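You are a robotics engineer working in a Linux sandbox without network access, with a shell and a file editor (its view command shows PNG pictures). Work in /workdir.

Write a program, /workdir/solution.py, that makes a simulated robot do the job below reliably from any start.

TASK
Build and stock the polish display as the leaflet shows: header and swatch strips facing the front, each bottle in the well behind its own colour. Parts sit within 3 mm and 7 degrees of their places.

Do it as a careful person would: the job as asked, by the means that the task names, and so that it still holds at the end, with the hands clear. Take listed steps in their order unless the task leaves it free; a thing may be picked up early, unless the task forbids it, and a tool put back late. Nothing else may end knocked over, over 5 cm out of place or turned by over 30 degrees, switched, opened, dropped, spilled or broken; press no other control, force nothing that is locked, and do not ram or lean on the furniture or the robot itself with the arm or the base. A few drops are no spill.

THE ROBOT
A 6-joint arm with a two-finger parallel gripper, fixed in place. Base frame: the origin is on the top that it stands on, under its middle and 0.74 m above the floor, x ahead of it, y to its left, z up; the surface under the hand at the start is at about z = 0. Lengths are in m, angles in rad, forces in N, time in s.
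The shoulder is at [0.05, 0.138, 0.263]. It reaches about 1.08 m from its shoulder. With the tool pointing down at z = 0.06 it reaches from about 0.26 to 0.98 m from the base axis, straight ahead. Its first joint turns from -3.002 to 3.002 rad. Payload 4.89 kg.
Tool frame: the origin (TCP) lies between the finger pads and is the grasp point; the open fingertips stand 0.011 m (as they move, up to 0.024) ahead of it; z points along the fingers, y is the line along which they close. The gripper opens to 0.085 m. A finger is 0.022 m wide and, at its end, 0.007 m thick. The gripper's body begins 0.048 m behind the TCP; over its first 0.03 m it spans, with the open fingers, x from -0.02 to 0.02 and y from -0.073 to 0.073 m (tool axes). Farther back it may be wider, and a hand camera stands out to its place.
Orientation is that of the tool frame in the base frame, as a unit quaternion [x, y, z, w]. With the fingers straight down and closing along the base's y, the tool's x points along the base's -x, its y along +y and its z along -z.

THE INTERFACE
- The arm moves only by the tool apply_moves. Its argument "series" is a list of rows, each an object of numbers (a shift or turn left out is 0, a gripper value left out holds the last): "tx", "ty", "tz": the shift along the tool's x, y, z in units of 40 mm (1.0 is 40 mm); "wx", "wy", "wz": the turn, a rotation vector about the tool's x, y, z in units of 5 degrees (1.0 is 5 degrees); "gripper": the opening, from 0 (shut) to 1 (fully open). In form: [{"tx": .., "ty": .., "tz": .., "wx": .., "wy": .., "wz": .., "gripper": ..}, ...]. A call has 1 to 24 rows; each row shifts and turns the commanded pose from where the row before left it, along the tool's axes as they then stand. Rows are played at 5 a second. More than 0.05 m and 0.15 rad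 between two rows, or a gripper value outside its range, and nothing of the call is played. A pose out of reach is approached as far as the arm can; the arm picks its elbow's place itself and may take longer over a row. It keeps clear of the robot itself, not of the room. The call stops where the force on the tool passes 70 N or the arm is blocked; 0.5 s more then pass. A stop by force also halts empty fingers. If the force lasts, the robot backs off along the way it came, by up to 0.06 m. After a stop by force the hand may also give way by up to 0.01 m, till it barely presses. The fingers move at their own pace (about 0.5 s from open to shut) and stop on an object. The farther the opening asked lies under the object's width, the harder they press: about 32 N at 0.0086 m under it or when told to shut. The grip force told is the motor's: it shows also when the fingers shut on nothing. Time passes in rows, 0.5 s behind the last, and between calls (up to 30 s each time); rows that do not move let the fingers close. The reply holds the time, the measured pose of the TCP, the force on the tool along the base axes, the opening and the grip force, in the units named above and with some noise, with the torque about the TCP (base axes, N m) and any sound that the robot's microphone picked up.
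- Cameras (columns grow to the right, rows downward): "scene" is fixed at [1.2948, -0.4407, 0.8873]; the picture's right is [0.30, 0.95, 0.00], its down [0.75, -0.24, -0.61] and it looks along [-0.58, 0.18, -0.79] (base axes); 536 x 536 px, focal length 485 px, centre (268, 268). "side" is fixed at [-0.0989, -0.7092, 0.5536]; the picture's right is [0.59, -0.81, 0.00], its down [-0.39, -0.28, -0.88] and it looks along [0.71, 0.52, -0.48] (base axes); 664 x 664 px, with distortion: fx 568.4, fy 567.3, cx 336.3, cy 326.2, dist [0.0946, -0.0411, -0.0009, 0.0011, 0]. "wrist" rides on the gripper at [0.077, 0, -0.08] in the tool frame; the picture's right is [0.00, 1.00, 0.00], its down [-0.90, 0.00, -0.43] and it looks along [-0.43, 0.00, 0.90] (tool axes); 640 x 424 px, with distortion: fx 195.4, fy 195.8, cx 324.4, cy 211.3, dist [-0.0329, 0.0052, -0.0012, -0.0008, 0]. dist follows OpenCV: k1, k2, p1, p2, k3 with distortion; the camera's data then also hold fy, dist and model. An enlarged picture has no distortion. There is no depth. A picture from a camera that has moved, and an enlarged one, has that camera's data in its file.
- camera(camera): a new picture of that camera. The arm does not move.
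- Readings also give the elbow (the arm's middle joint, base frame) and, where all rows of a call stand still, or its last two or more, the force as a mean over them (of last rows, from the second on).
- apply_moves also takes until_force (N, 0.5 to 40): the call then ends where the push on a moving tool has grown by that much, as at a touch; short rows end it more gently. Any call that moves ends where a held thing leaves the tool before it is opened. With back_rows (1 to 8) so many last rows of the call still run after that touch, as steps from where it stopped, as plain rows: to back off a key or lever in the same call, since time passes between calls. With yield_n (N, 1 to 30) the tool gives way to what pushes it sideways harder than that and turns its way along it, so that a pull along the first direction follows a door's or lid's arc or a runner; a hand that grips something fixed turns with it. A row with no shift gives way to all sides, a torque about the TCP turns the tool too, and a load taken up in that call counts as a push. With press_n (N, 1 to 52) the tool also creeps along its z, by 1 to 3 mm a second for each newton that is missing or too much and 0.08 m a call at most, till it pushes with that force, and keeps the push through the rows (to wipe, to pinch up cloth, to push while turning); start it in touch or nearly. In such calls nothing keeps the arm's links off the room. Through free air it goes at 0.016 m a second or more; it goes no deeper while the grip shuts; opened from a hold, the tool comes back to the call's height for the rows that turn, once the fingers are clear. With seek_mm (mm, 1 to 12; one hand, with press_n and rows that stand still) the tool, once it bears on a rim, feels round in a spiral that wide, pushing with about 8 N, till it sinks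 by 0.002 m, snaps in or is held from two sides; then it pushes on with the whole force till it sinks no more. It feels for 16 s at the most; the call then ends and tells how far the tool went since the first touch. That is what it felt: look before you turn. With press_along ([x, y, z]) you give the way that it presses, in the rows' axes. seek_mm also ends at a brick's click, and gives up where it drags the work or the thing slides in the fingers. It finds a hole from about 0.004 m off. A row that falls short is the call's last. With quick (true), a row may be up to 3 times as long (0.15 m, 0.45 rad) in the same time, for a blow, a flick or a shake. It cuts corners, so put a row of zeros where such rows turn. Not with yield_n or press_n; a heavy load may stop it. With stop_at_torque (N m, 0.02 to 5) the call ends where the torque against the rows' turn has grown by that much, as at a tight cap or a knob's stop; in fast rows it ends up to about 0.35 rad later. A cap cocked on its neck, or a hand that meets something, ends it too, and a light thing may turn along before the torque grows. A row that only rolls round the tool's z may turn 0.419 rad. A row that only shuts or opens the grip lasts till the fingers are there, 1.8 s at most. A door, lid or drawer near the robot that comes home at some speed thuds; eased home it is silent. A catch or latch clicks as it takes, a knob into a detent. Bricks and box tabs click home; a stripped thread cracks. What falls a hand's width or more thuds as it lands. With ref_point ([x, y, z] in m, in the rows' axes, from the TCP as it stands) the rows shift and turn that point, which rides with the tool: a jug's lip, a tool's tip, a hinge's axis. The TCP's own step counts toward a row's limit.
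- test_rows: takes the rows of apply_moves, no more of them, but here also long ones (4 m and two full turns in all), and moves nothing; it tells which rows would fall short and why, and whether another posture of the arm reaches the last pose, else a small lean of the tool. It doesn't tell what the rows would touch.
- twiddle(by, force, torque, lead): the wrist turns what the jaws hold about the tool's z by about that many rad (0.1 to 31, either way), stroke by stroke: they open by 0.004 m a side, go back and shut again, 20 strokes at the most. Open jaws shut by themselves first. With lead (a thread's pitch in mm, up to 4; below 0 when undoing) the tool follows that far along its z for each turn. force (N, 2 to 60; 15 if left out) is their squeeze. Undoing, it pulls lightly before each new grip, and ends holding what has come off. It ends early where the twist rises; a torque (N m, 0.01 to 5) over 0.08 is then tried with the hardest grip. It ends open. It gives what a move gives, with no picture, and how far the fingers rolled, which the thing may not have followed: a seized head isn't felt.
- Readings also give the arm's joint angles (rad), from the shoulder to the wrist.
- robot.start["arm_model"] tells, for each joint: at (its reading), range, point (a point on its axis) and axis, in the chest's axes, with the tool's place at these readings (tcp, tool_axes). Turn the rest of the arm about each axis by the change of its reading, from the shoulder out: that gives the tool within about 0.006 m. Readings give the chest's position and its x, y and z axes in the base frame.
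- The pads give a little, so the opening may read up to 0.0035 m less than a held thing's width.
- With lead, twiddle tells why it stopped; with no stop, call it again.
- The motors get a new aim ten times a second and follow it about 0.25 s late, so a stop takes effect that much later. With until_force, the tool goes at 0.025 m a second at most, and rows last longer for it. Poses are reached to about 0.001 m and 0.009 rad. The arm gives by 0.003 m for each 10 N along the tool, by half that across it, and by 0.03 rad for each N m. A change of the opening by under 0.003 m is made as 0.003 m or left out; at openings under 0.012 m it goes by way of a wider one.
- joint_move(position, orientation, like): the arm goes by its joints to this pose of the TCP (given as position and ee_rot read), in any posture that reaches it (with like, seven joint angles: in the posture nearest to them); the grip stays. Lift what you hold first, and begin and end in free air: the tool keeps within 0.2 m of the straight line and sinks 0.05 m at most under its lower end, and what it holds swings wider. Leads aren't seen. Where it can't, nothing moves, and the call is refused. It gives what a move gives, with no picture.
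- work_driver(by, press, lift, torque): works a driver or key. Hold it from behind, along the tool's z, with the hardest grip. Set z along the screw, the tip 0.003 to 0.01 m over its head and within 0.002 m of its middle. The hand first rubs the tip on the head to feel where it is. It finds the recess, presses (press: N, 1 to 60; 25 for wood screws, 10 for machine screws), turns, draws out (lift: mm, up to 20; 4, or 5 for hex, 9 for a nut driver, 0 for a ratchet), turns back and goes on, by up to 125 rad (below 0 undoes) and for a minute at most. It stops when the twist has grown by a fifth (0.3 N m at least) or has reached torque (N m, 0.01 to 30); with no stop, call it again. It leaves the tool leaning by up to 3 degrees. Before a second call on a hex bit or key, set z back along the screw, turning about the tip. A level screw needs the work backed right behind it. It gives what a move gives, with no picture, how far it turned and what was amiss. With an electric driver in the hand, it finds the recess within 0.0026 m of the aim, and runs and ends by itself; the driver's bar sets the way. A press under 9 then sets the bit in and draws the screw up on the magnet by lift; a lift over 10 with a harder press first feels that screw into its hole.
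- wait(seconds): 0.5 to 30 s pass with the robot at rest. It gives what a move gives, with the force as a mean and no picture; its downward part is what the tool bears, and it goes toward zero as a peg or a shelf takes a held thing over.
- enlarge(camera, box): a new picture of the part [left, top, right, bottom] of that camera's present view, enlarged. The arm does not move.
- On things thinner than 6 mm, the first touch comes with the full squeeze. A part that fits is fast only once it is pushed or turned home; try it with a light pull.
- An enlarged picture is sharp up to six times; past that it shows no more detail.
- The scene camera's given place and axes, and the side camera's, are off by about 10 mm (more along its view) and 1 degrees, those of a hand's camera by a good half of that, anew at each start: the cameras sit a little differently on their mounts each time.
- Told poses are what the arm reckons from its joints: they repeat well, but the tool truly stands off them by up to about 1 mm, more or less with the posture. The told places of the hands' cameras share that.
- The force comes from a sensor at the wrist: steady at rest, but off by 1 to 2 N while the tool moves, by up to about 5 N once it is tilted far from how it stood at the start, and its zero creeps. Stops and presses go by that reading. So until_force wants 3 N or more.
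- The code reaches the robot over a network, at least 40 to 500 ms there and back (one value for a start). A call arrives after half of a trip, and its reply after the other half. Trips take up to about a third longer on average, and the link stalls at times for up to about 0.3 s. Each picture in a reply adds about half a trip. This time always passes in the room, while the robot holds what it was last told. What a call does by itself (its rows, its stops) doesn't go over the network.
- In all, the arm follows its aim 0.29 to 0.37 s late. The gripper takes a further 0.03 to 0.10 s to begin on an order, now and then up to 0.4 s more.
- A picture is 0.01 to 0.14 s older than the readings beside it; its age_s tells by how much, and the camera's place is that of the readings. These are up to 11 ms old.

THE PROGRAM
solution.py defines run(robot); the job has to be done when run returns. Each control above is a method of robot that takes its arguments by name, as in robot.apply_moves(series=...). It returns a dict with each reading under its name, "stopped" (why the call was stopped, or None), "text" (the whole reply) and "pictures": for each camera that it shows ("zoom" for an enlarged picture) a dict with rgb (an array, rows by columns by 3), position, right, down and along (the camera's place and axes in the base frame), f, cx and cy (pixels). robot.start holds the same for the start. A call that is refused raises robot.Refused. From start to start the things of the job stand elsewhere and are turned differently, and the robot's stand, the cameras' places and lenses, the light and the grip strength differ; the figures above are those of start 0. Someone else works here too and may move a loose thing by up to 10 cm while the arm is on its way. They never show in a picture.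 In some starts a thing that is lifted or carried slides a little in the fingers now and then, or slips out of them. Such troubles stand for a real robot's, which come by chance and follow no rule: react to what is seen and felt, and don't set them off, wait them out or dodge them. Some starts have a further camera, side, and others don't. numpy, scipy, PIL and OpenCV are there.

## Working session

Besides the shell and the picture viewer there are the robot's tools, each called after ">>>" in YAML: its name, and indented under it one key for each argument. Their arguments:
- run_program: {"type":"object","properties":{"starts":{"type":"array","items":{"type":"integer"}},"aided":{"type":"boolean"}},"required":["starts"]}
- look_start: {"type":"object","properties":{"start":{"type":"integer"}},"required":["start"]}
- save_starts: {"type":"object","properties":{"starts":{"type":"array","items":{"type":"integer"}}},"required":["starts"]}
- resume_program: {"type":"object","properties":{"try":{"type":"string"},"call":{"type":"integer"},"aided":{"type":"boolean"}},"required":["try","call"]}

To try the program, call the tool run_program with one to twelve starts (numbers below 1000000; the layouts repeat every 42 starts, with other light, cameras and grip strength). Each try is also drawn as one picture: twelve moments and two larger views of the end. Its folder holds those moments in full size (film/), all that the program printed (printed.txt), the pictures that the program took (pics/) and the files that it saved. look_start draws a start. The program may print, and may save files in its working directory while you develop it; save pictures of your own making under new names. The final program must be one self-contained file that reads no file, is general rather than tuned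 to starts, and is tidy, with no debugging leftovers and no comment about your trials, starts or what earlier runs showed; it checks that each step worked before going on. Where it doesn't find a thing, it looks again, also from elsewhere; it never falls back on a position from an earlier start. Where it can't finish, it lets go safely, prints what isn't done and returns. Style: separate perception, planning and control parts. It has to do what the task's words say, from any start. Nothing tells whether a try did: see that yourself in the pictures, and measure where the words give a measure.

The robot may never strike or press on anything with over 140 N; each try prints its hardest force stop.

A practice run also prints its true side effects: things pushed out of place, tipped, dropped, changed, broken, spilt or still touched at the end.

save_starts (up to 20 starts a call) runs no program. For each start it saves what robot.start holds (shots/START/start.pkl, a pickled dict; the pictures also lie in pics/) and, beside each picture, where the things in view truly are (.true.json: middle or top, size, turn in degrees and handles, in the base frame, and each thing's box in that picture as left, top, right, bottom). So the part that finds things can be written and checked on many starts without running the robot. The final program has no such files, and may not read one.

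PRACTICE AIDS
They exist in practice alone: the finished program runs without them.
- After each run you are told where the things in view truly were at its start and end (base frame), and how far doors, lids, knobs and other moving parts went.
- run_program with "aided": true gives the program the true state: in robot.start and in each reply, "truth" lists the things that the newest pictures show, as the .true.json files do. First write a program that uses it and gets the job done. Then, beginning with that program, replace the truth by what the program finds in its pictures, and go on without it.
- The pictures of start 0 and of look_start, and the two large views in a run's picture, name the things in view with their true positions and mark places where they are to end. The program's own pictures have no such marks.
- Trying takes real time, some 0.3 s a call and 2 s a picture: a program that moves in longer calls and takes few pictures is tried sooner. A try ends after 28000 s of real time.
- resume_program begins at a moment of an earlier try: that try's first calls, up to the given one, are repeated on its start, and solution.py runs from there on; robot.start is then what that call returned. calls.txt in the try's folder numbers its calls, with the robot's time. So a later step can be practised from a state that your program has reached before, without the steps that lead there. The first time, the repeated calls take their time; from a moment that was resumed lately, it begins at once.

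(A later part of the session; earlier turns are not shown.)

```bash
cd /workdir; cat src/70_job.py; cat build.py hooks.py hooks5.py; cat /tmp/d9.py /tmp/lib.py
```

```text
# ----------------------------------------------------------------------------
# The job
# ----------------------------------------------------------------------------
class Setback(Exception):
    """A step did not work."""


class Lost(Setback):
    """A part is not where it was thought to be."""


class Job:
    def __init__(self, robot):
        self.arm = Arm(robot)
        self.eyes = Eyes(robot, self.arm)
        self.world = World()
        self.steps = leaflet_steps()
        self.held = self.hold = self.handle = None

    # -- getting about -------------------------------------------------------
    def move(self, poses, gap=None):
        if not self.arm.follow(poses, gap):
            self.check_grip()
            raise Setback("a move was stopped: " + self.arm.reply["stopped"])

    def ways(self, start, goal, gap, part=None, hold=None):
        """Clear routes for the hand, and for the part if it holds one."""
        points = hand_skin(gap, 0.012)
        if part:
            points = np.vstack([points, apply(hold, skin(part.shape.boxes, 0.012))])
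        return routes(start, goal, points, self.world.solids(part))

    def reach(self, goal, gap=None):
        """Travels to the goal; False if there is no clear way."""
        for path in islice(self.ways(self.arm.aim, goal, gap or self.arm.gap, self.held, self.hold), 12):
            if self.arm.can_follow(path):
                self.move(path, gap)
                self.arm.settle()
                return True
        return False

    def travel(self, goal, gap=None):
        if not self.reach(goal, gap):
            raise Setback("there is no clear way")

    def rise(self, height):
        self.move(leg(self.arm.aim, raised(self.arm.aim, height), 0.02))
        self.arm.settle()

    def stand(self, eye, target, **choices):
        """Puts the wrist camera at the eye, facing the target; False if it cannot get there or see it from there."""
        poses = viewpoints(eye, target, self.eyes.mount, self.arm.aim, self.world.solids(self.held), **choices)
        return not self.world.screened(eye, target) and any(self.reach(T) for T in poses)

    # -- finding things ------------------------------------------------------
    def scan(self, centre, radius, turn=0.0, base_views=None):
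        """Pictures of a patch of table from two opposite sides."""
        views, across = [], (self.world.base.pose @ pose(yaw=turn))[:3, 1]
        for side in (-1, 1):
            eye = np.array([*centre[:2], 0.41]) + side * 0.15 * across
            inward = unit((SHOULDER - eye) * [1, 1, 0]) * np.sign(np.hypot(*(eye - SHOULDER)[:2]) - 0.55)
            if any(self.stand(eye + pull * inward, (*centre[:2], 0.03)) for pull in (0, 0.06, 0.12, 0.18)):
                views += self.eyes.look(circle(centre, radius))
                if base_views is not None:
                    base_views += self.eyes.look(self.world.base.extent())
        return views

    def base_guesses(self):
        for name in self.eyes.fixed:
            views = self.eyes.look(circle((0.55, 0), 0.7), name)
            yield from (part.pose[:3, 3] for part in self.world.find_base(views, (0.55, 0), 0.55)[:1])
        for bearing, distance in product((0, -35, 35, -70, 70), (0.5, 0.8)):
            yield apply(pose(yaw=bearing), (distance, 0, 0))

    def view_base(self, centre, turn, ahead, height, roll=0):
        heading = np.degrees(np.arctan2(centre[1], centre[0] - SHOULDER[0])) + 20 + turn
        return self.stand(apply(pose(centre, heading), (ahead, 0, height)), centre, headings=[heading], roll=roll)

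    def find_base(self):
        """Finds the base and gives pictures of it from two sides."""
        world, eyes = self.world, self.eyes
        for guess in self.base_guesses():
            if not self.view_base(guess, 0, 0.05, 0.41):
                continue
            found = world.find_base(eyes.look(circle(guess, 0.26)), guess, 0.18)
            if found:
                world.base = found[0]
                views = eyes.look(world.base.extent(0.02))
                if self.view_base(world.base.pose[:3, 3], 180, 0.06, 0.41):
                    views += eyes.look(world.base.extent(0.03))
                if world.adjust_wrist(views):
                    world.base.place = np.eye(4)
                    world.parts.append(world.base)
                    return views
                eyes.wrist.error = np.eye(4)
        raise Setback("the base was not found")

    def close_views(self, part):
        """Pictures of a part from its two faces; of a strip, which may lean far, from low down and end on too."""
        views, middle, tall = [], apply(part.pose, part.shape.bounds.mean(0)), part.top - part.foot > 0.15
        facing = np.degrees(np.arctan2(part.pose[1, 1], part.pose[0, 1]))
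        level = (*middle[:2], part.pose[2, 3] + 0.1 * tall)
        eyes = [(0.26, 0, 0.235)] * (part.kind is STRIPS) + [(0.16, 0, 0.25), (0.12, 0, 0.3), (0.1, 0, 0.35)]
        for turns in ((180,), (90, 270) if tall or part.kind is STRIPS else (), (0,)):
            if any(self.stand(apply(pose(level, facing + turn), eye), middle) for eye in eyes for turn in turns):
                views += self.eyes.look(part.extent(0.025))
        return views

    def examine(self, part, gone=()):
        """Studies a sighting with closer looks; False if it does not hold up or is a part that is known already."""
        views = self.eyes.look_fixed(part.extent(0.03)) + self.close_views(part)
        return self.world.study(part, views) and self.world.admits(part, gone)

    def find_more(self, wanted, zones):
        """Searches zone after zone for more parts of the wanted kinds."""
        world = self.world
        for centre, turn in zones:
            if wanted:
                for part in world.choose(world.sight(self.scan(centre, 0.26, turn), wanted, centre, 0.26), wanted * 2):
                    if part.kind in wanted and self.examine(part):
                        wanted.remove(part.kind)
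                        world.parts.append(part)

    def survey(self):
        """Finds all the parts and the leaflet, and adjusts the cameras to them."""
        world, eyes, wanted = self.world, self.eyes, [step.kind for step in self.steps]
        self.rise(max(0.0, 0.34 - self.arm.aim[2, 3]))
        base_views, sightings = self.find_base(), []
        leaflet_views = eyes.look(circle(world.base.pose[:3, 3], 0.36, 0.1))
        centres = zones_round(world.base.pose, eyes.cameras["scene"].told[:3, 3])
        for centre in centres[:3]:
            views = self.scan(centre, 0.26, 0, base_views)
            world.adjust_wrist(base_views)
            sightings += world.sight(views, wanted, centre, 0.26)
        world.parts += world.choose(sightings, wanted)
        groups = [[p.extent(0.04) for p in world.parts if p.kind in kinds]
                  for kinds in ((BASES, STRIPS), (BOTTLES,), (SIDES, TIERS, HEADERS))]
        fixed_views = {name: [view for group in groups if group for view in eyes.look(np.vstack(group), name)]
                       for name in eyes.fixed}
        eyes.fixed = [name for name in eyes.fixed if world.adjust_fixed(fixed_views[name])]
        world.find_leaflet(leaflet_views + eyes.look_fixed(circle(world.base.pose[:3, 3], 0.36, 0.1)))
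        for turn, ahead, height, roll in ((180, -0.08, 0.25, 0), (90, 0.07, 0.26, 18), (0, -0.08, 0.24, 0)):
            if self.view_base(world.base.pose[:3, 3], turn, ahead, height, roll):
                base_views += eyes.look(world.base.extent())
        world.adjust_wrist(base_views)
        for part in world.parts[1:]:
            world.study(part)
        eyes.fixed = [name for name in eyes.fixed if world.adjust_fixed(fixed_views[name])]
        world.sort_out(sightings, wanted, [view for name in eyes.fixed for view in fixed_views[name]])
        for part in world.parts[1:]:
            wanted.remove(part.kind)
        self.find_more(wanted, [(centre, turn) for turn in (60, 0) for centre in centres])

    def find_below(self, step):
        """Looks for the step's part in the holder or the seat that it was last over; False if it is not there."""
        part, last = step.part, step.part.pose
        if step.origin is None:
            return False
        if part.kind is STRIPS and lean_of(last) > 60:
            part.kind = PLANKS
        for T in (step.seat(self.world.base.pose), step.origin):
            if np.linalg.norm((T - last)[:2, 3]) < 0.03:
                part.pose = T
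                seen = self.world.find_at(part, T, self.close_views(part))
                log("  below", ps(inv(T) @ part.pose), seen, round(part.support, 2))  # dev
                if seen:
                    return True
        part.pose = last
        return False

    def find_again(self, part, dropped):
        """Looks for a part that has gone, and for its neighbours if they have too; False if it stays lost."""
        world, last, gone = self.world, apply(part.pose, part.shape.bounds.mean(0)), [part]
        dropped = dropped or lean_of(part.pose) > 20
        zones = [(last, 0.17, 0), (last, 0.24, 60), *((c, 0.26, 0) for c in zones_round(world.base.pose, last)[:6])]
        for k, (centre, radius, turn) in enumerate(zones):
            views = self.scan(centre, radius, turn)
            if k == 0:
                gone += [p for p in world.missing(views, centre, radius) if p is not part]
            wanted = [kind for p in gone for kind in p.forms if k < 2 or kind is not STRIPS]
            sightings = world.sight(views, wanted, centre, radius, upset=True, fallen=bool(dropped or k))
            log("zone", centre, [k.name for k in wanted], [(p.kind.name, round(p.support, 2)) for p in sightings][:6])  # dev
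            likely = (found for found in sorted(sightings, key=lambda p: -p.support - 0.2 * (p.kind is PLANKS))
                      if any(found.kind in p.forms for p in gone) and world.admits(found, gone))
            for found in islice(likely, 2 + len(gone)):
                if self.examine(found, gone):
                    match = min((p for p in gone if found.kind in p.forms), key=found.unlike)
                    log("  found again", match.kind.name, ps(found.pose), round(found.support, 2), found.colour, match.colour)  # dev
                    match.kind, match.pose = found.kind, found.pose
                    gone.remove(match)
            if not gone or (k and part not in gone):
                return True
        return False

    def find_display(self):
        for turn in (0, 60):
            if self.world.find_display(self.scan(self.world.base.pose[:3, 3], 0.3, turn)):
                return
        raise Setback("the display was not found")

    def read_swatches(self, strips):
        """The swatches' colours, row by row, seen from the front."""
        base, views = self.world.base.pose, []
        points = np.vstack([p.extent() for p in strips])
        for eye in ((0, -0.22, 0.27), (0, -0.17, 0.33), (0.08, -0.15, 0.38), (-0.08, -0.15, 0.38)):
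            if self.stand(apply(base, eye), points.mean(0)):
                views += self.eyes.look(points)
                colours = np.vstack([swatch_colours(views, p.pose, self.world.blockers(p)) for p in strips])
                if np.isfinite(colours).all():
                    return colours
        raise Setback("the swatches could not be read")

    # -- handling ------------------------------------------------------------
    def check_grip(self):
        """Raises Lost if the fingers do not stand at the width of the part that they should hold."""
        if self.held and abs(self.arm.gap - self.handle.width) > 0.003:
            self.held.pose = self.arm.pose @ self.hold
            log("  LOST at", ps(self.held.pose), self.arm.gap, self.arm.reply["stopped"])  # dev
            self.held = None
            self.arm.grip(min(FULL_GAP, max(self.handle.opening, self.arm.gap + 0.01)))
            self.arm.go(raised(self.arm.aim, 0.05))
            raise Lost("it is not in the fingers")

    def reach_down(self, goal, handle):
        """Lowers the open fingers round a part; False if they do not get there."""
        arm = self.arm
        for may_spread in (handle is HANDLES[TIERS], False):
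            if arm.feel(goal, 6, 0.005) or apart(arm.pose, goal)[0] < 0.003:
                return True
            log("  touch", ps(inv(goal) @ arm.pose))  # dev
            if not may_spread:
                return False
            # A tier may lie hard by the other one: the fingertips nudge that aside.
            arm.go(raised(arm.aim, 0.002))
            arm.grip(handle.opening + 0.014)
            arm.grip(handle.opening)

    def plan_grasp(self, step):
        """The best grasp that the robot reaches and can carry to the seat, and that has not failed yet; or None."""
        part = step.part
        seat = step.home if handle_of(part) is TIER_EDGE else step.seat(self.world.base.pose)
        for grasp in islice(grasps(part, seat, self.world.solids(part)), step.failures, 60):
            over_seat = raised(seat @ grasp.turn @ grasp.tool, part.kind.hover + 0.005)
            legs = (self.ways(grasp.on(0.035), over_seat, grasp.handle.width, part, inv(grasp.tool)),
                    self.ways(self.arm.aim, grasp.before(0.025), grasp.opening))
            if (all(next(ways, None) for ways in legs)
                    and self.arm.can_follow([*leg(self.arm.aim, grasp.on(0.1), 0.2, 0.5), grasp.on()])):
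                return grasp
        return None

    def pick(self, step):
        """Takes the step's part. Gives the turn with which it is to be seated."""
        arm, part, grasp = self.arm, step.part, self.plan_grasp(step)
        if grasp is None:
            raise Setback("there is no way to take it")
        log("pick", step.name, ps(part.pose), "grasp", ps(grasp.give @ grasp.tool), yaw_of(grasp.turn))  # dev
        self.travel(grasp.before(0.025), grasp.opening)
        if not self.world.confirm(part, self.eyes.look(part.extent())):
            raise Lost("it was moved")
        goal = grasp.on()
        self.move(leg(arm.aim, grasp.before(0.005)))
        if not self.reach_down(goal, grasp.handle):
            self.move(leg(arm.aim, grasp.before(0.03), 0.02))
            raise Setback("the fingers met something beside it")
        arm.settle()
        self.hold = inv(grasp.tool @ twist(as_twist(inv(goal) @ arm.pose) * [1, 0, 1, 0, 1, 0]))
        arm.grip(0)
        self.held, self.handle = part, grasp.handle
        self.check_grip()
        step.origin = part.pose @ grasp.give
        self.move(leg(arm.aim, shifted(arm.aim, (grasp.on(0.03) - goal)[:3, 3]), 0.02))
        arm.settle()
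        self.check_grip()
        part.pose = arm.pose @ self.hold
        slide = self.measure_hold(self.eyes.look(part.extent(0.02)) + self.eyes.look_fixed(part.extent(0.02)))
        if slide > (0.004 if grasp.handle is HANDLES[TIERS] else 0.008):
            raise Lost("it slid in the fingers")
        return grasp.turn

    def measure_hold(self, views):
< truncated lines 282-299 >
...reak
            self.find_display()
        else:
            raise Setback("the display is not seen clearly")
        if np.isnan(self.measure_hold(views[-1:] + self.eyes.look_fixed(part.extent(0.02)))):
            raise Setback("the part is not seen in the fingers")
        for bearer in step.bearers:
            world.track_play(bearer.part, views)
        return step.seat(world.base.pose) @ turn

    def insert(self, seat, attempt):
        """Lowers the held part into its seat; True if it got to the bottom."""
        arm, kind = self.arm, self.held.kind
        end = np.copysign(1, self.hold[0, 0]) * (-1) ** attempt
        path = [seat @ T @ inv(self.hold) for T in way_in(kind, end)]

        def height():
            return apply(inv(seat) @ arm.pose @ self.hold, np.zeros(3))[2]

        self.move(leg(arm.aim, frame(path[0][:3, :3], (*path[0][:2, 3], arm.aim[2, 3]))))
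        if arm.feel(path[0], 6, 0.02):
            arm.follow(path[1:], until_force=12)
            log("  down", ps(inv(seat) @ arm.pose @ self.hold), arm.force, arm.reply["ft_torque"], (arm.reply["stopped"] or "")[:18])  # dev
            for radius in (0.0012, 0.0018) * (kind is BOTTLES):
                if 0.002 < height() < 0.011:
                    arm.stir(radius)
                    arm.feel(raised(arm.aim, -height() - 0.003), 10, 0.0025)
                    log("  stir", ps(inv(seat) @ arm.pose @ self.hold), arm.force, arm.reply["ft_torque"])  # dev
            if height() > 0.002 and attempt and kind is not BOTTLES:
                arm.seek()
                log("  seek", ps(inv(seat) @ arm.pose @ self.hold), arm.force, arm.reply["ft_torque"])  # dev
        self.check_grip()
        return height() < 0.002

    def release(self, T):
        """Lets go of the held part, which is thought to stand at T, and lifts the fingers off it."""
        arm, part = self.arm, self.held
        arm.aim = arm.pose
        arm.grip(self.handle.opening)
        part.pose, self.held = T, None
        self.rise(max(0.055, part.top + 0.02 - apply(arm.pose, Z * finger_tip(arm.gap))[2]))

    def check_seated(self, step, turn):
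        part, world, eyes = step.part, self.world, self.eyes
        views = eyes.look(world.base.extent()) + eyes.look(part.extent())
        world.track_display(views)
        part.pose = step.seat(world.base.pose) @ turn
        if not (world.track_released(part, views[-1:] + eyes.look_fixed(part.extent(0.02)), part.kind.play)
                and world.sits(part, step.place)):
            raise Lost("it needs a closer look")

    def put(self, step, turn):
        for attempt in range(5):
            seat = self.line_up(step, turn)
            if self.insert(seat, attempt):
                return self.release(seat)
            self.rise(max(0.01, raised(seat @ inv(self.hold), self.held.kind.hover)[2, 3] - self.arm.aim[2, 3]))
        raise Setback("it does not go in")

    def put_back(self, origin):
        """Sets the held part down at a place that it was taken from."""
        with suppress(Setback):
            self.travel(raised(origin @ inv(self.hold), 0.04))
            if lean_of(origin) < 30:
                self.insert(origin, 1)
        if self.held:
            self.arm.feel(raised(self.arm.aim, -self.arm.aim[2, 3]), 5, 0.01)
            self.release(self.arm.pose @ self.hold)

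    def draw_forward(self, part):
        """Rakes a strip that lies far back on the base or a tier to the front; False if there is no way to."""
        arm, shelf = self.arm, self.world.under(part)
        for start, end in rakes(part, shelf, self.world.solids(part)) if shelf else ():
            if self.reach(start @ pose(Z * -0.03), FULL_GAP):
                if arm.feel(start, 5, 0.005):
                    arm.feel(end, 5, 0.004)
                log("  raked", ps(inv(end) @ arm.pose), arm.reply["stopped"])  # dev
                self.move(leg(arm.aim, arm.aim @ pose(Z * -0.04), 0.02))
                return True
        return False

    def stand_up(self, step):
        """Stands a fallen strip on end in its slot, so that it can be taken by its faces again."""
        part = step.part
        if lean_of(part.pose) > 30:
            if not self.plan_grasp(step) and self.draw_forward(part):
                raise Lost("it lay out of the fingers' reach and was drawn forward")
            self.put(step, self.pick(step))
        step.origin = part.pose
        if not self.world.read_plank(part, self.close_views(part)):
            raise Lost("it does not stand on end")

    def attempt(self, step):
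        """One try at a step, which ends with an empty hand; False if it met a setback."""
        step.tries, step.origin = step.tries + 1, None
        try:
            if step.part.kind is PLANKS:
                self.stand_up(step)
            if handle_of(step.part) is TIER_EDGE:
                self.put_back(step.home @ self.pick(step))
                raise Lost("it lay tilted and was laid flat")
            turn = self.pick(step)
            self.put(step, turn)
            self.check_seated(step, turn)
            return True
        except Setback as setback:
            print(f"{step.name}: {setback}")
            log("SETBACK", step.name, setback, ps(self.arm.pose), self.arm.gap)  # dev
            step.failures += not isinstance(setback, Lost)
        if self.held:
            self.put_back(step.origin)
        return False

    def install(self, step):
        """Does one step. After a setback it finds the part again and, unless that sits in its place, tries anew."""
        part, step.failures = step.part, 0
        for tries_left in range(6, -1, -1):
            if step.tries and not (self.find_below(step) or self.find_again(part, step.origin is not None)):
                return
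            if (step.tries and self.world.sits(part, step.place)
                    or tries_left and step.failures < 4 and self.attempt(step)):
                part.place = step.place
                return
            if step.failures >= 4:
                return

    # -- the leaflet's steps -------------------------------------------------
    def steps_for(self, kind):
        return [step for step in self.steps if step.kind is kind]

    def assign(self, kind):
        """Gives each step of this kind its part."""
        steps, parts = self.steps_for(kind), self.world.loose(kind)
        if len(parts) < len(steps):
            raise Setback(f"only {len(parts)} of {len(steps)} of the kind '{kind.name}' were found")
        if kind is STRIPS:
            parts = strips_by_row(parts)
        elif kind is BOTTLES:
            swatches = self.read_swatches([step.part for step in self.steps_for(STRIPS)])
            STATE["colours"] = (swatches, [p.colour for p in parts])  # dev
            parts = [parts[k] for k in match_colours(swatches, [p.colour for p in parts])]
        else:
            parts.sort(key=lambda p: np.hypot(*p.pose[:2, 3]))
        for step, part in zip(steps, parts):
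            step.part, step.home = part, part.pose

    def build(self):
        self.survey()
        for kind in (SIDES, TIERS, STRIPS, BOTTLES, HEADERS):
            self.assign(kind)
            for step in self.steps_for(kind) * 2:
                if not step.done:
                    self.install(step)
            if not all(step.done for step in self.steps_for(kind)): raise Setback("strict")  # dev
            if kind is not BOTTLES and not all(step.done for step in self.steps_for(kind)):
                raise Setback(f"not every {kind.name} is in its place")


def run(robot):
    job = Job(robot)
    job = DEV(job, robot)  # dev
    try:
        job.build()
    except Setback as setback:
        print("Stopped:", setback)
        log("STOPPED", setback)  # dev
    with suppress(Setback):
        job.rise(max(0.0, 0.36 - job.arm.aim[2, 3]))
    undone = [step.name for step in job.steps if not step.done]
    undone = undone[:1]  # dev
    print("Not done: " + ", ".join(undone) if undone else "The display is built and stocked.")
    FINISH(job)  # dev
import glob,sys,re
def source(dev=(),upto='99'):
    fs=[f for f in sorted(glob.glob('/workdir/src/*.py')) if f.split('/')[-1][:2]<=upto]
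    s='\n'.join(open(f).read() for f in fs)
    if not dev: return ''.join(l for l in s.splitlines(True) if not l.rstrip().endswith('# dev'))
    return s+'\n'+'\n'.join(open(f).read() for f in dev)
if __name__=='__main__':
    open('/workdir/solution.py','w').write(source(sys.argv[1:]))
import time,pickle,atexit
np.set_printoptions(precision=2,suppress=True,linewidth=170,legacy='1.25')
STATE={'pics':[]}
def ps(T):
    e=Rotation.from_matrix(T[:3,:3]).as_euler('ZYX',degrees=True)
    return '(%.1f %.1f %.1f | %.1f %.1f %.1f)'%(*(T[:3,3]*1000),*e)
def log(*a):
    if 'out' in STATE: print('%4.0f #%d'%(STATE['job'].arm.reply['time_s'],len(STATE['pics'])),*[round(x,4) if isinstance(x,float) else x for x in a],flush=True,file=STATE['out'])
def truth_of(part):
    tr=STATE.get('truth')
    if not tr: return
    T=part.pose;c=apply(T,part.shape.bounds.mean(0));size=sorted(part.shape.bounds[1]-part.shape.bounds[0])
    same=[t for t in tr.values() for t in t if np.allclose(sorted(t['size']),size,atol=0.002)]
    if same:
        t=min(same,key=lambda t:np.linalg.norm(t['centre']-c))
        if np.linalg.norm(t['centre']-c)<0.025: return t['name'].split()[0],(t['centre']-c)@T[:3,:3]*1000,'yaw %.1f'%wrap(t['yaw']-yaw_of(T)),'tilt',t['tilt']
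def truth_log(job,part):
    t=truth_of(part)
    if t: log('    truth',*t)
def DEV(job,robot):
    import sys
    STATE['out']=open('log.txt','w');STATE['job']=job
    enlarge=robot.enlarge
    def look(**kw):
        r=enlarge(**kw);j=job
        if 'truth' in r:
            tr=r['truth'] if isinstance(r['truth'],list) else r['truth']['things']
            STATE.setdefault('truth',{})[kw['camera']]=tr
            for t in tr:
                old=STATE.setdefault('where',{}).setdefault(t['name'],[]);c=np.array(t['centre'])
                if not any(np.linalg.norm(c-o)<0.008 for o in old):
                    old.append(c)
                    if 'surveyed' in STATE and not any(np.linalg.norm(apply(p.pose if p is not j.held else j.arm.pose@j.hold,p.shape.bounds.mean(0))-c)<0.012 for p in j.world.parts): log('    TRUTH elsewhere',t['name'],t['centre'],t['yaw'],t['tilt'])
                if t['tilt']>3 and STATE.setdefault('tilted',{}).get(t['name'])!=t['tilt']:
                    STATE['tilted'][t['name']]=t['tilt'];log('    TRUTH tilt',t['name'],t['centre'],t['yaw'],t['tilt'])
        f=sys._getframe(1);names=[]
        while f: names.append(f.f_code.co_name);f=f.f_back
        tag=[n for n in names if n not in('look','look_fixed','<listcomp>','<genexpr>','<dictcomp>')][0]
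        STATE['pics'].append(dict(tag=tag,camera=kw['camera'],tool=j.arm.pose,gap=j.arm.gap,held=j.held and j.world.parts.index(j.held),hold=j.hold,errors={n:c.error for n,c in j.eyes.cameras.items()},leaflet=j.world.leaflet and j.world.leaflet.pose,parts=[(p.kind.name,p.pose,p.place) for p in j.world.parts],truth=STATE.get('truth',{}).get(kw['camera']),pic={k:v for k,v in r['pictures']['zoom'].items() if k!='rgb'}))
        if kw['camera']=='wrist':STATE['pics'][-1]['pic']['position']=(j.arm.pose@j.eyes.mount)[:3,3]
        return r
    robot.enlarge=look
    survey,build=job.survey,job.build
    def surveyed():
        survey();w=job.world
        log('SURVEY base',ps(w.base.pose),round(w.base.support,2),'leaflet',w.leaflet and (ps(inv(w.base.pose)@w.leaflet.pose),round(w.leaflet.support,2)),job.eyes.fixed)
        for n,c in job.eyes.cameras.items(): log('  cam',n,as_twist(c.error)*np.repeat([1e3,57.3],3))
        for p in w.parts[1:]: log('  part',p.kind.name,ps(p.pose),round(p.support,2),p.colour if p.colour is not None else '',*(truth_of(p) or ()))
        STATE['surveyed']=[(p.kind.name,p.pose,p.colour) for p in w.parts]
        if 'AFTER_SURVEY' in globals(): AFTER_SURVEY(job)
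    def built():
        try: build()
        except Setback: raise
        except Exception: FINISH(job);raise
    job.survey,job.build=surveyed,built
    return job
def FINISH(job):
    log('END',[s.name for s in job.steps if not s.done])
    pickle.dump(dict(pics=STATE['pics'],colours=STATE.get('colours'),surveyed=STATE.get('surveyed'),errors={n:c.error for n,c in job.eyes.cameras.items()},leaflet=job.world.leaflet and job.world.leaflet.pose,final=[(s.name,s.part and s.part.pose,s.place) for s in job.steps],base=job.world.base and job.world.base.pose),open('log.pkl','wb'));STATE['out'].close()
def AFTER_SURVEY(job):
    mode=STATE['mode'];rng=np.random.default_rng(mode)
    log('HOOK mode',mode)
    pick,assign=job.pick,job.assign
    targets=TARGETS(mode)
    def dropping(step):
        turn=pick(step);k=job.steps.index(step)
        if k in targets:
            f=targets.pop(k);a=job.arm
            goal=raised(step.seat(job.world.base.pose)@turn@inv(job.hold),step.kind.hover)
            path=next(job.ways(a.aim,goal,a.gap,job.held,job.hold));d=[np.linalg.norm((T-a.aim)[:2,3]) for T in path]
            n=len(path) if f>=1 else int(np.searchsorted(np.maximum.accumulate(d),f*d[-1]))+1
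            log('HOOK drop',step.name,f)
            job.move(path[:n]);a.settle()
            if f>1: job.move(leg(a.aim,shifted(a.aim,-0.014*job.world.base.pose[:3,1])))
            a.grip(a.gap+0.012);a.grip(0);job.check_grip()
        return turn
    def upto(kind):
        if kind is LAST: raise Setback('so far only')
        assign(kind)
    job.pick,job.assign=dropping,upto
_DEV=DEV
def DEV(job,robot):
    STATE['mode']=int(robot.start['pictures']['scene']['rgb'].sum())%1000
    return _DEV(job,robot)
LAST=STRIPS
def TARGETS(m): return {m%2:(0.35,0.55,0.75,0.9)[m//2%4],2+m//8%2:(0.5,0.7,0.85,1.1,1.1)[m//16%5]}
exec(open('/tmp/lib.py').read())
R=RunX('025_start33');w=world_at(R,72);p=w.loose(TIERS)[0];views=[R.view(71),R.view(72)];t=time.time()
print(len(TIERS.falls),len(SIDES.falls))
S=w.sight(views,[TIERS],p.pose[:3,3],0.17,True,True)
for s in S: print(ps(s.pose),apply(s.pose,s.shape.bounds.mean(0))*1000,s.support,w.admits(s,[p]),time.time()-t)
s=S[0];w.study(s,[R.view(69),R.view(70)]);print(ps(s.pose),s.support,w.admits(s,[p]));home=[x for x in R.all['surveyed'] if x[0]=='tier'];home=max(home,key=lambda x:np.hypot(*x[1][:2,3]))[1];p.pose=s.pose
for g in islice(grasps(p,home,w.solids(p)),3): print(ps(g.on()),g.room(w.solids(p)),ps(g.turn))
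exec(open('/workdir/dev.py').read())
def world_at(R,k):
    w=World();K={k.name:k for k in (BASES,*LOOSE_KINDS)}
    for n,T,pl in R.log[k-1]['parts']:
        p=Part(K[n],T);p.place=pl;w.parts.append(p)
    w.base=w.parts[0]
    L=R.log[k-1].get('leaflet')
    if L is not None: w.leaflet=Part(LEAFLETS,L)
    return w
def truth(R,k,p):
    STATE['truth']={'a':R.log[k-1]['truth']};return truth_of(p)
def RunX(n):
    g=glob.glob;d='/workdir/runs/'+n
    glob.glob=lambda p:[d] if p==d+'*' else g(p)
    try: return Run(n)
    finally: glob.glob=g
```

```bash
cd /workdir; sed -n 272,305p src/70_job.py; cat dev.py; cat /tmp/d10.py; cat edit.py; ls runs | tail -30; df -h /workdir | tail -1; free -g
```

```text
        self.move(leg(arm.aim, shifted(arm.aim, (grasp.on(0.03) - goal)[:3, 3]), 0.02))
        arm.settle()
        self.check_grip()
        part.pose = arm.pose @ self.hold
        slide = self.measure_hold(self.eyes.look(part.extent(0.02)) + self.eyes.look_fixed(part.extent(0.02)))
        if slide > (0.004 if grasp.handle is HANDLES[TIERS] else 0.008):
            raise Lost("it slid in the fingers")
        return grasp.turn

    def measure_hold(self, views):
        """Finds where the held part is in the fingers. Gives how far it has slid, NaN if it is not seen."""
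        part, tool, before = self.held, self.arm.pose, self.hold
        if self.world.track_held(part, views, tool @ pose((0, 0, finger_tip(self.arm.gap) - 0.012))):
            self.hold = inv(tool) @ part.pose
        log("  in hand", len(views), ps(inv(tool @ before) @ part.pose), round(part.support, 2))  # dev
        truth_log(self, part)  # dev
        return np.nan if self.hold is before else np.linalg.norm((self.hold @ inv(before))[:3, 3])

    def line_up(self, step, turn):
        """Hovers over the seat and measures both it and the held part. Gives the seat."""
        arm, world, part = self.arm, self.world, self.held
        for _ in range(3):
            self.travel(raised(step.seat(world.base.pose) @ turn @ inv(self.hold), part.kind.hover))
            self.check_grip()
            part.pose = arm.pose @ self.hold
            views = self.eyes.look(world.base.extent()) + self.eyes.look(part.extent())
            if world.track_display(views):
                break
            self.find_display()
        else:
            raise Setback("the display is not seen clearly")
        if np.isnan(self.measure_hold(views[-1:] + self.eyes.look_fixed(part.extent(0.02)))):
            raise Setback("the part is not seen in the fingers")
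        for bearer in step.bearers:
import pickle,time,json,glob,os,sys
sys.path.insert(0,'/workdir')
from build import source
_s=source(['/workdir/hooks.py']);exec(compile(_s,'/tmp/all.py','exec'));open('/tmp/all.py','w').write(_s)
from vv import sheet
np.set_printoptions(precision=2,suppress=True,linewidth=170,legacy='1.25')
def overlay(view,items,scale=1.5,gamma=0.8,blockers=()):
    im=cv2.resize((255*(view.rgb/255.)**gamma).astype(np.uint8),None,fx=scale,fy=scale,interpolation=cv2.INTER_CUBIC)
    for shape,T in items:
        E=shape.edges[visible(view,shape,T,blockers)]
        for p in view.project(apply(T,E[:,:3])):cv2.circle(im,tuple(((p+.5)*scale*16-8).astype(int).tolist()),12,(0,255,0),-1,cv2.LINE_AA,4)
    return im
def ps(T):
    e=Rotation.from_matrix(T[:3,:3]).as_euler('ZYX',degrees=True)
    return '(%.1f %.1f %.1f | %.2f %.2f %.2f)'%(*(T[:3,3]*1000),*e)
def stpose(st):return frame(Rotation.from_quat(st['ee_rot']).as_matrix(),st['position'])
SH=dict(leaflet=LEAFLET,base=BASE,side=SIDE,tier=TIER,header=HEADER,cream=STRIP,silver=STRIP,gold=STRIP,strip=STRIP)
def shape_of(n):return SH.get(n.split()[-1],SH.get(n.split()[0],BOTTLE))
class Run:
    def __init__(s,name):
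        s.dir=glob.glob(f'/workdir/runs/{name}*')[0];s.all=pickle.load(open(s.dir+'/log.pkl','rb'));s.log=s.all if isinstance(s.all,list) else s.all['pics']
        s.files=sorted(glob.glob(s.dir+'/pics/*zoom*.png'),key=lambda f:int(os.path.basename(f).split('_')[0]))
        s.cams={}
        for f in glob.glob(s.dir+'/pics/000_*.png'):
            n=f.split('_')[-1][:-4];j=json.load(open(f[:-4]+'.json'));j['rgb']=cv2.imread(f)[...,::-1];s.cams[n]=Camera(n,j)
        for n,e in ({'wrist':s.log[-1]['error']} if isinstance(s.all,list) else s.all['errors']).items(): s.cams[n].error=e
    def view(s,k):
        "k counts from 1"
        L=s.log[k-1];h=hand_boxes(L['gap'])
        return View(s.cams[L['camera']],dict(L['pic'],rgb=cv2.imread(s.files[k-1])[...,::-1].copy()),[(L['tool'],h[:-1] if L['camera']=='wrist' else h)])
def crop(view,items,pts,scale=4,gamma=0.8,blockers=()):
    uv=view.project(pts);lo=np.clip(uv.min(0),0,view.size).astype(int);hi=np.clip(uv.max(0),0,view.size).astype(int)
    return overlay(view,items,scale,gamma,blockers)[lo[1]*scale:hi[1]*scale,lo[0]*scale:hi[0]*scale]
def strip_of(ims,out='/tmp/m.png'):
    H=max(i.shape[0] for i in ims)
    cv2.imwrite(out,np.hstack([np.pad(i,((0,H-i.shape[0]),(0,6),(0,0))) for i in ims])[...,::-1])
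exec(open('/tmp/lib.py').read())
R=RunX('025_start33');w=world_at(R,72);p=w.loose(TIERS)[0];views=[R.view(71),R.view(72)]
B=[(q.pose,q.shape.cores) for q in w.fitted()]
best=[]
for yaw,roll in product((180,0),(46,-46,134,-134)):
    T=pose((0.690,-0.287,0.093),yaw,0,roll)@pose(-TIER.bounds.mean(0))
    T,s=fit(views,TIER,T,spread(3,3),B);best.append((s,T))
    print(yaw,roll,ps(T),round(s,2),len(painted(views,TIER,T[None])),edge_share(views,TIER,T[None],0.008,200,B),edge_share(views,TIER,T[None],0.002,200,B))
T=max(best,key=lambda b:b[0])[1]
pts=apply(T,corners(TIER.bounds+[[-.04],[.04]]))
strip_of([crop(v,[(TIER,T)],pts,2,blockers=B) for v in views])
def sub(p,a,b):
    p='/workdir/'+p;s=open(p).read();assert s.count(a)>=1,(p,a);open(p,'w').write(s.replace(a,b))
def between(p,a,b,new):
    p='/workdir/'+p;s=open(p).read();i=s.index(a);j=s.index(b,i) if b else len(s);open(p,'w').write(s[:i]+new+s[j:])
021_start1
021_start10
021_start11
021_start12
021_start14
021_start17
021_start20
021_start32
022_start1
022_start12
022_start14
022_start17
022_start20
022_start22
022_start33
022_start36
024_start1
024_start13
024_start14
024_start17
024_start20
024_start29
024_start33
024_start4
025_start16
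025_start25
025_start29
025_start33
025_start4
025_start7
/dev/vda        252G  7.7G   74G  10% /
               total        used        free      shared  buff/cache   available
Mem:               3           0           3           0           0           3
Swap:              0           0           0
```

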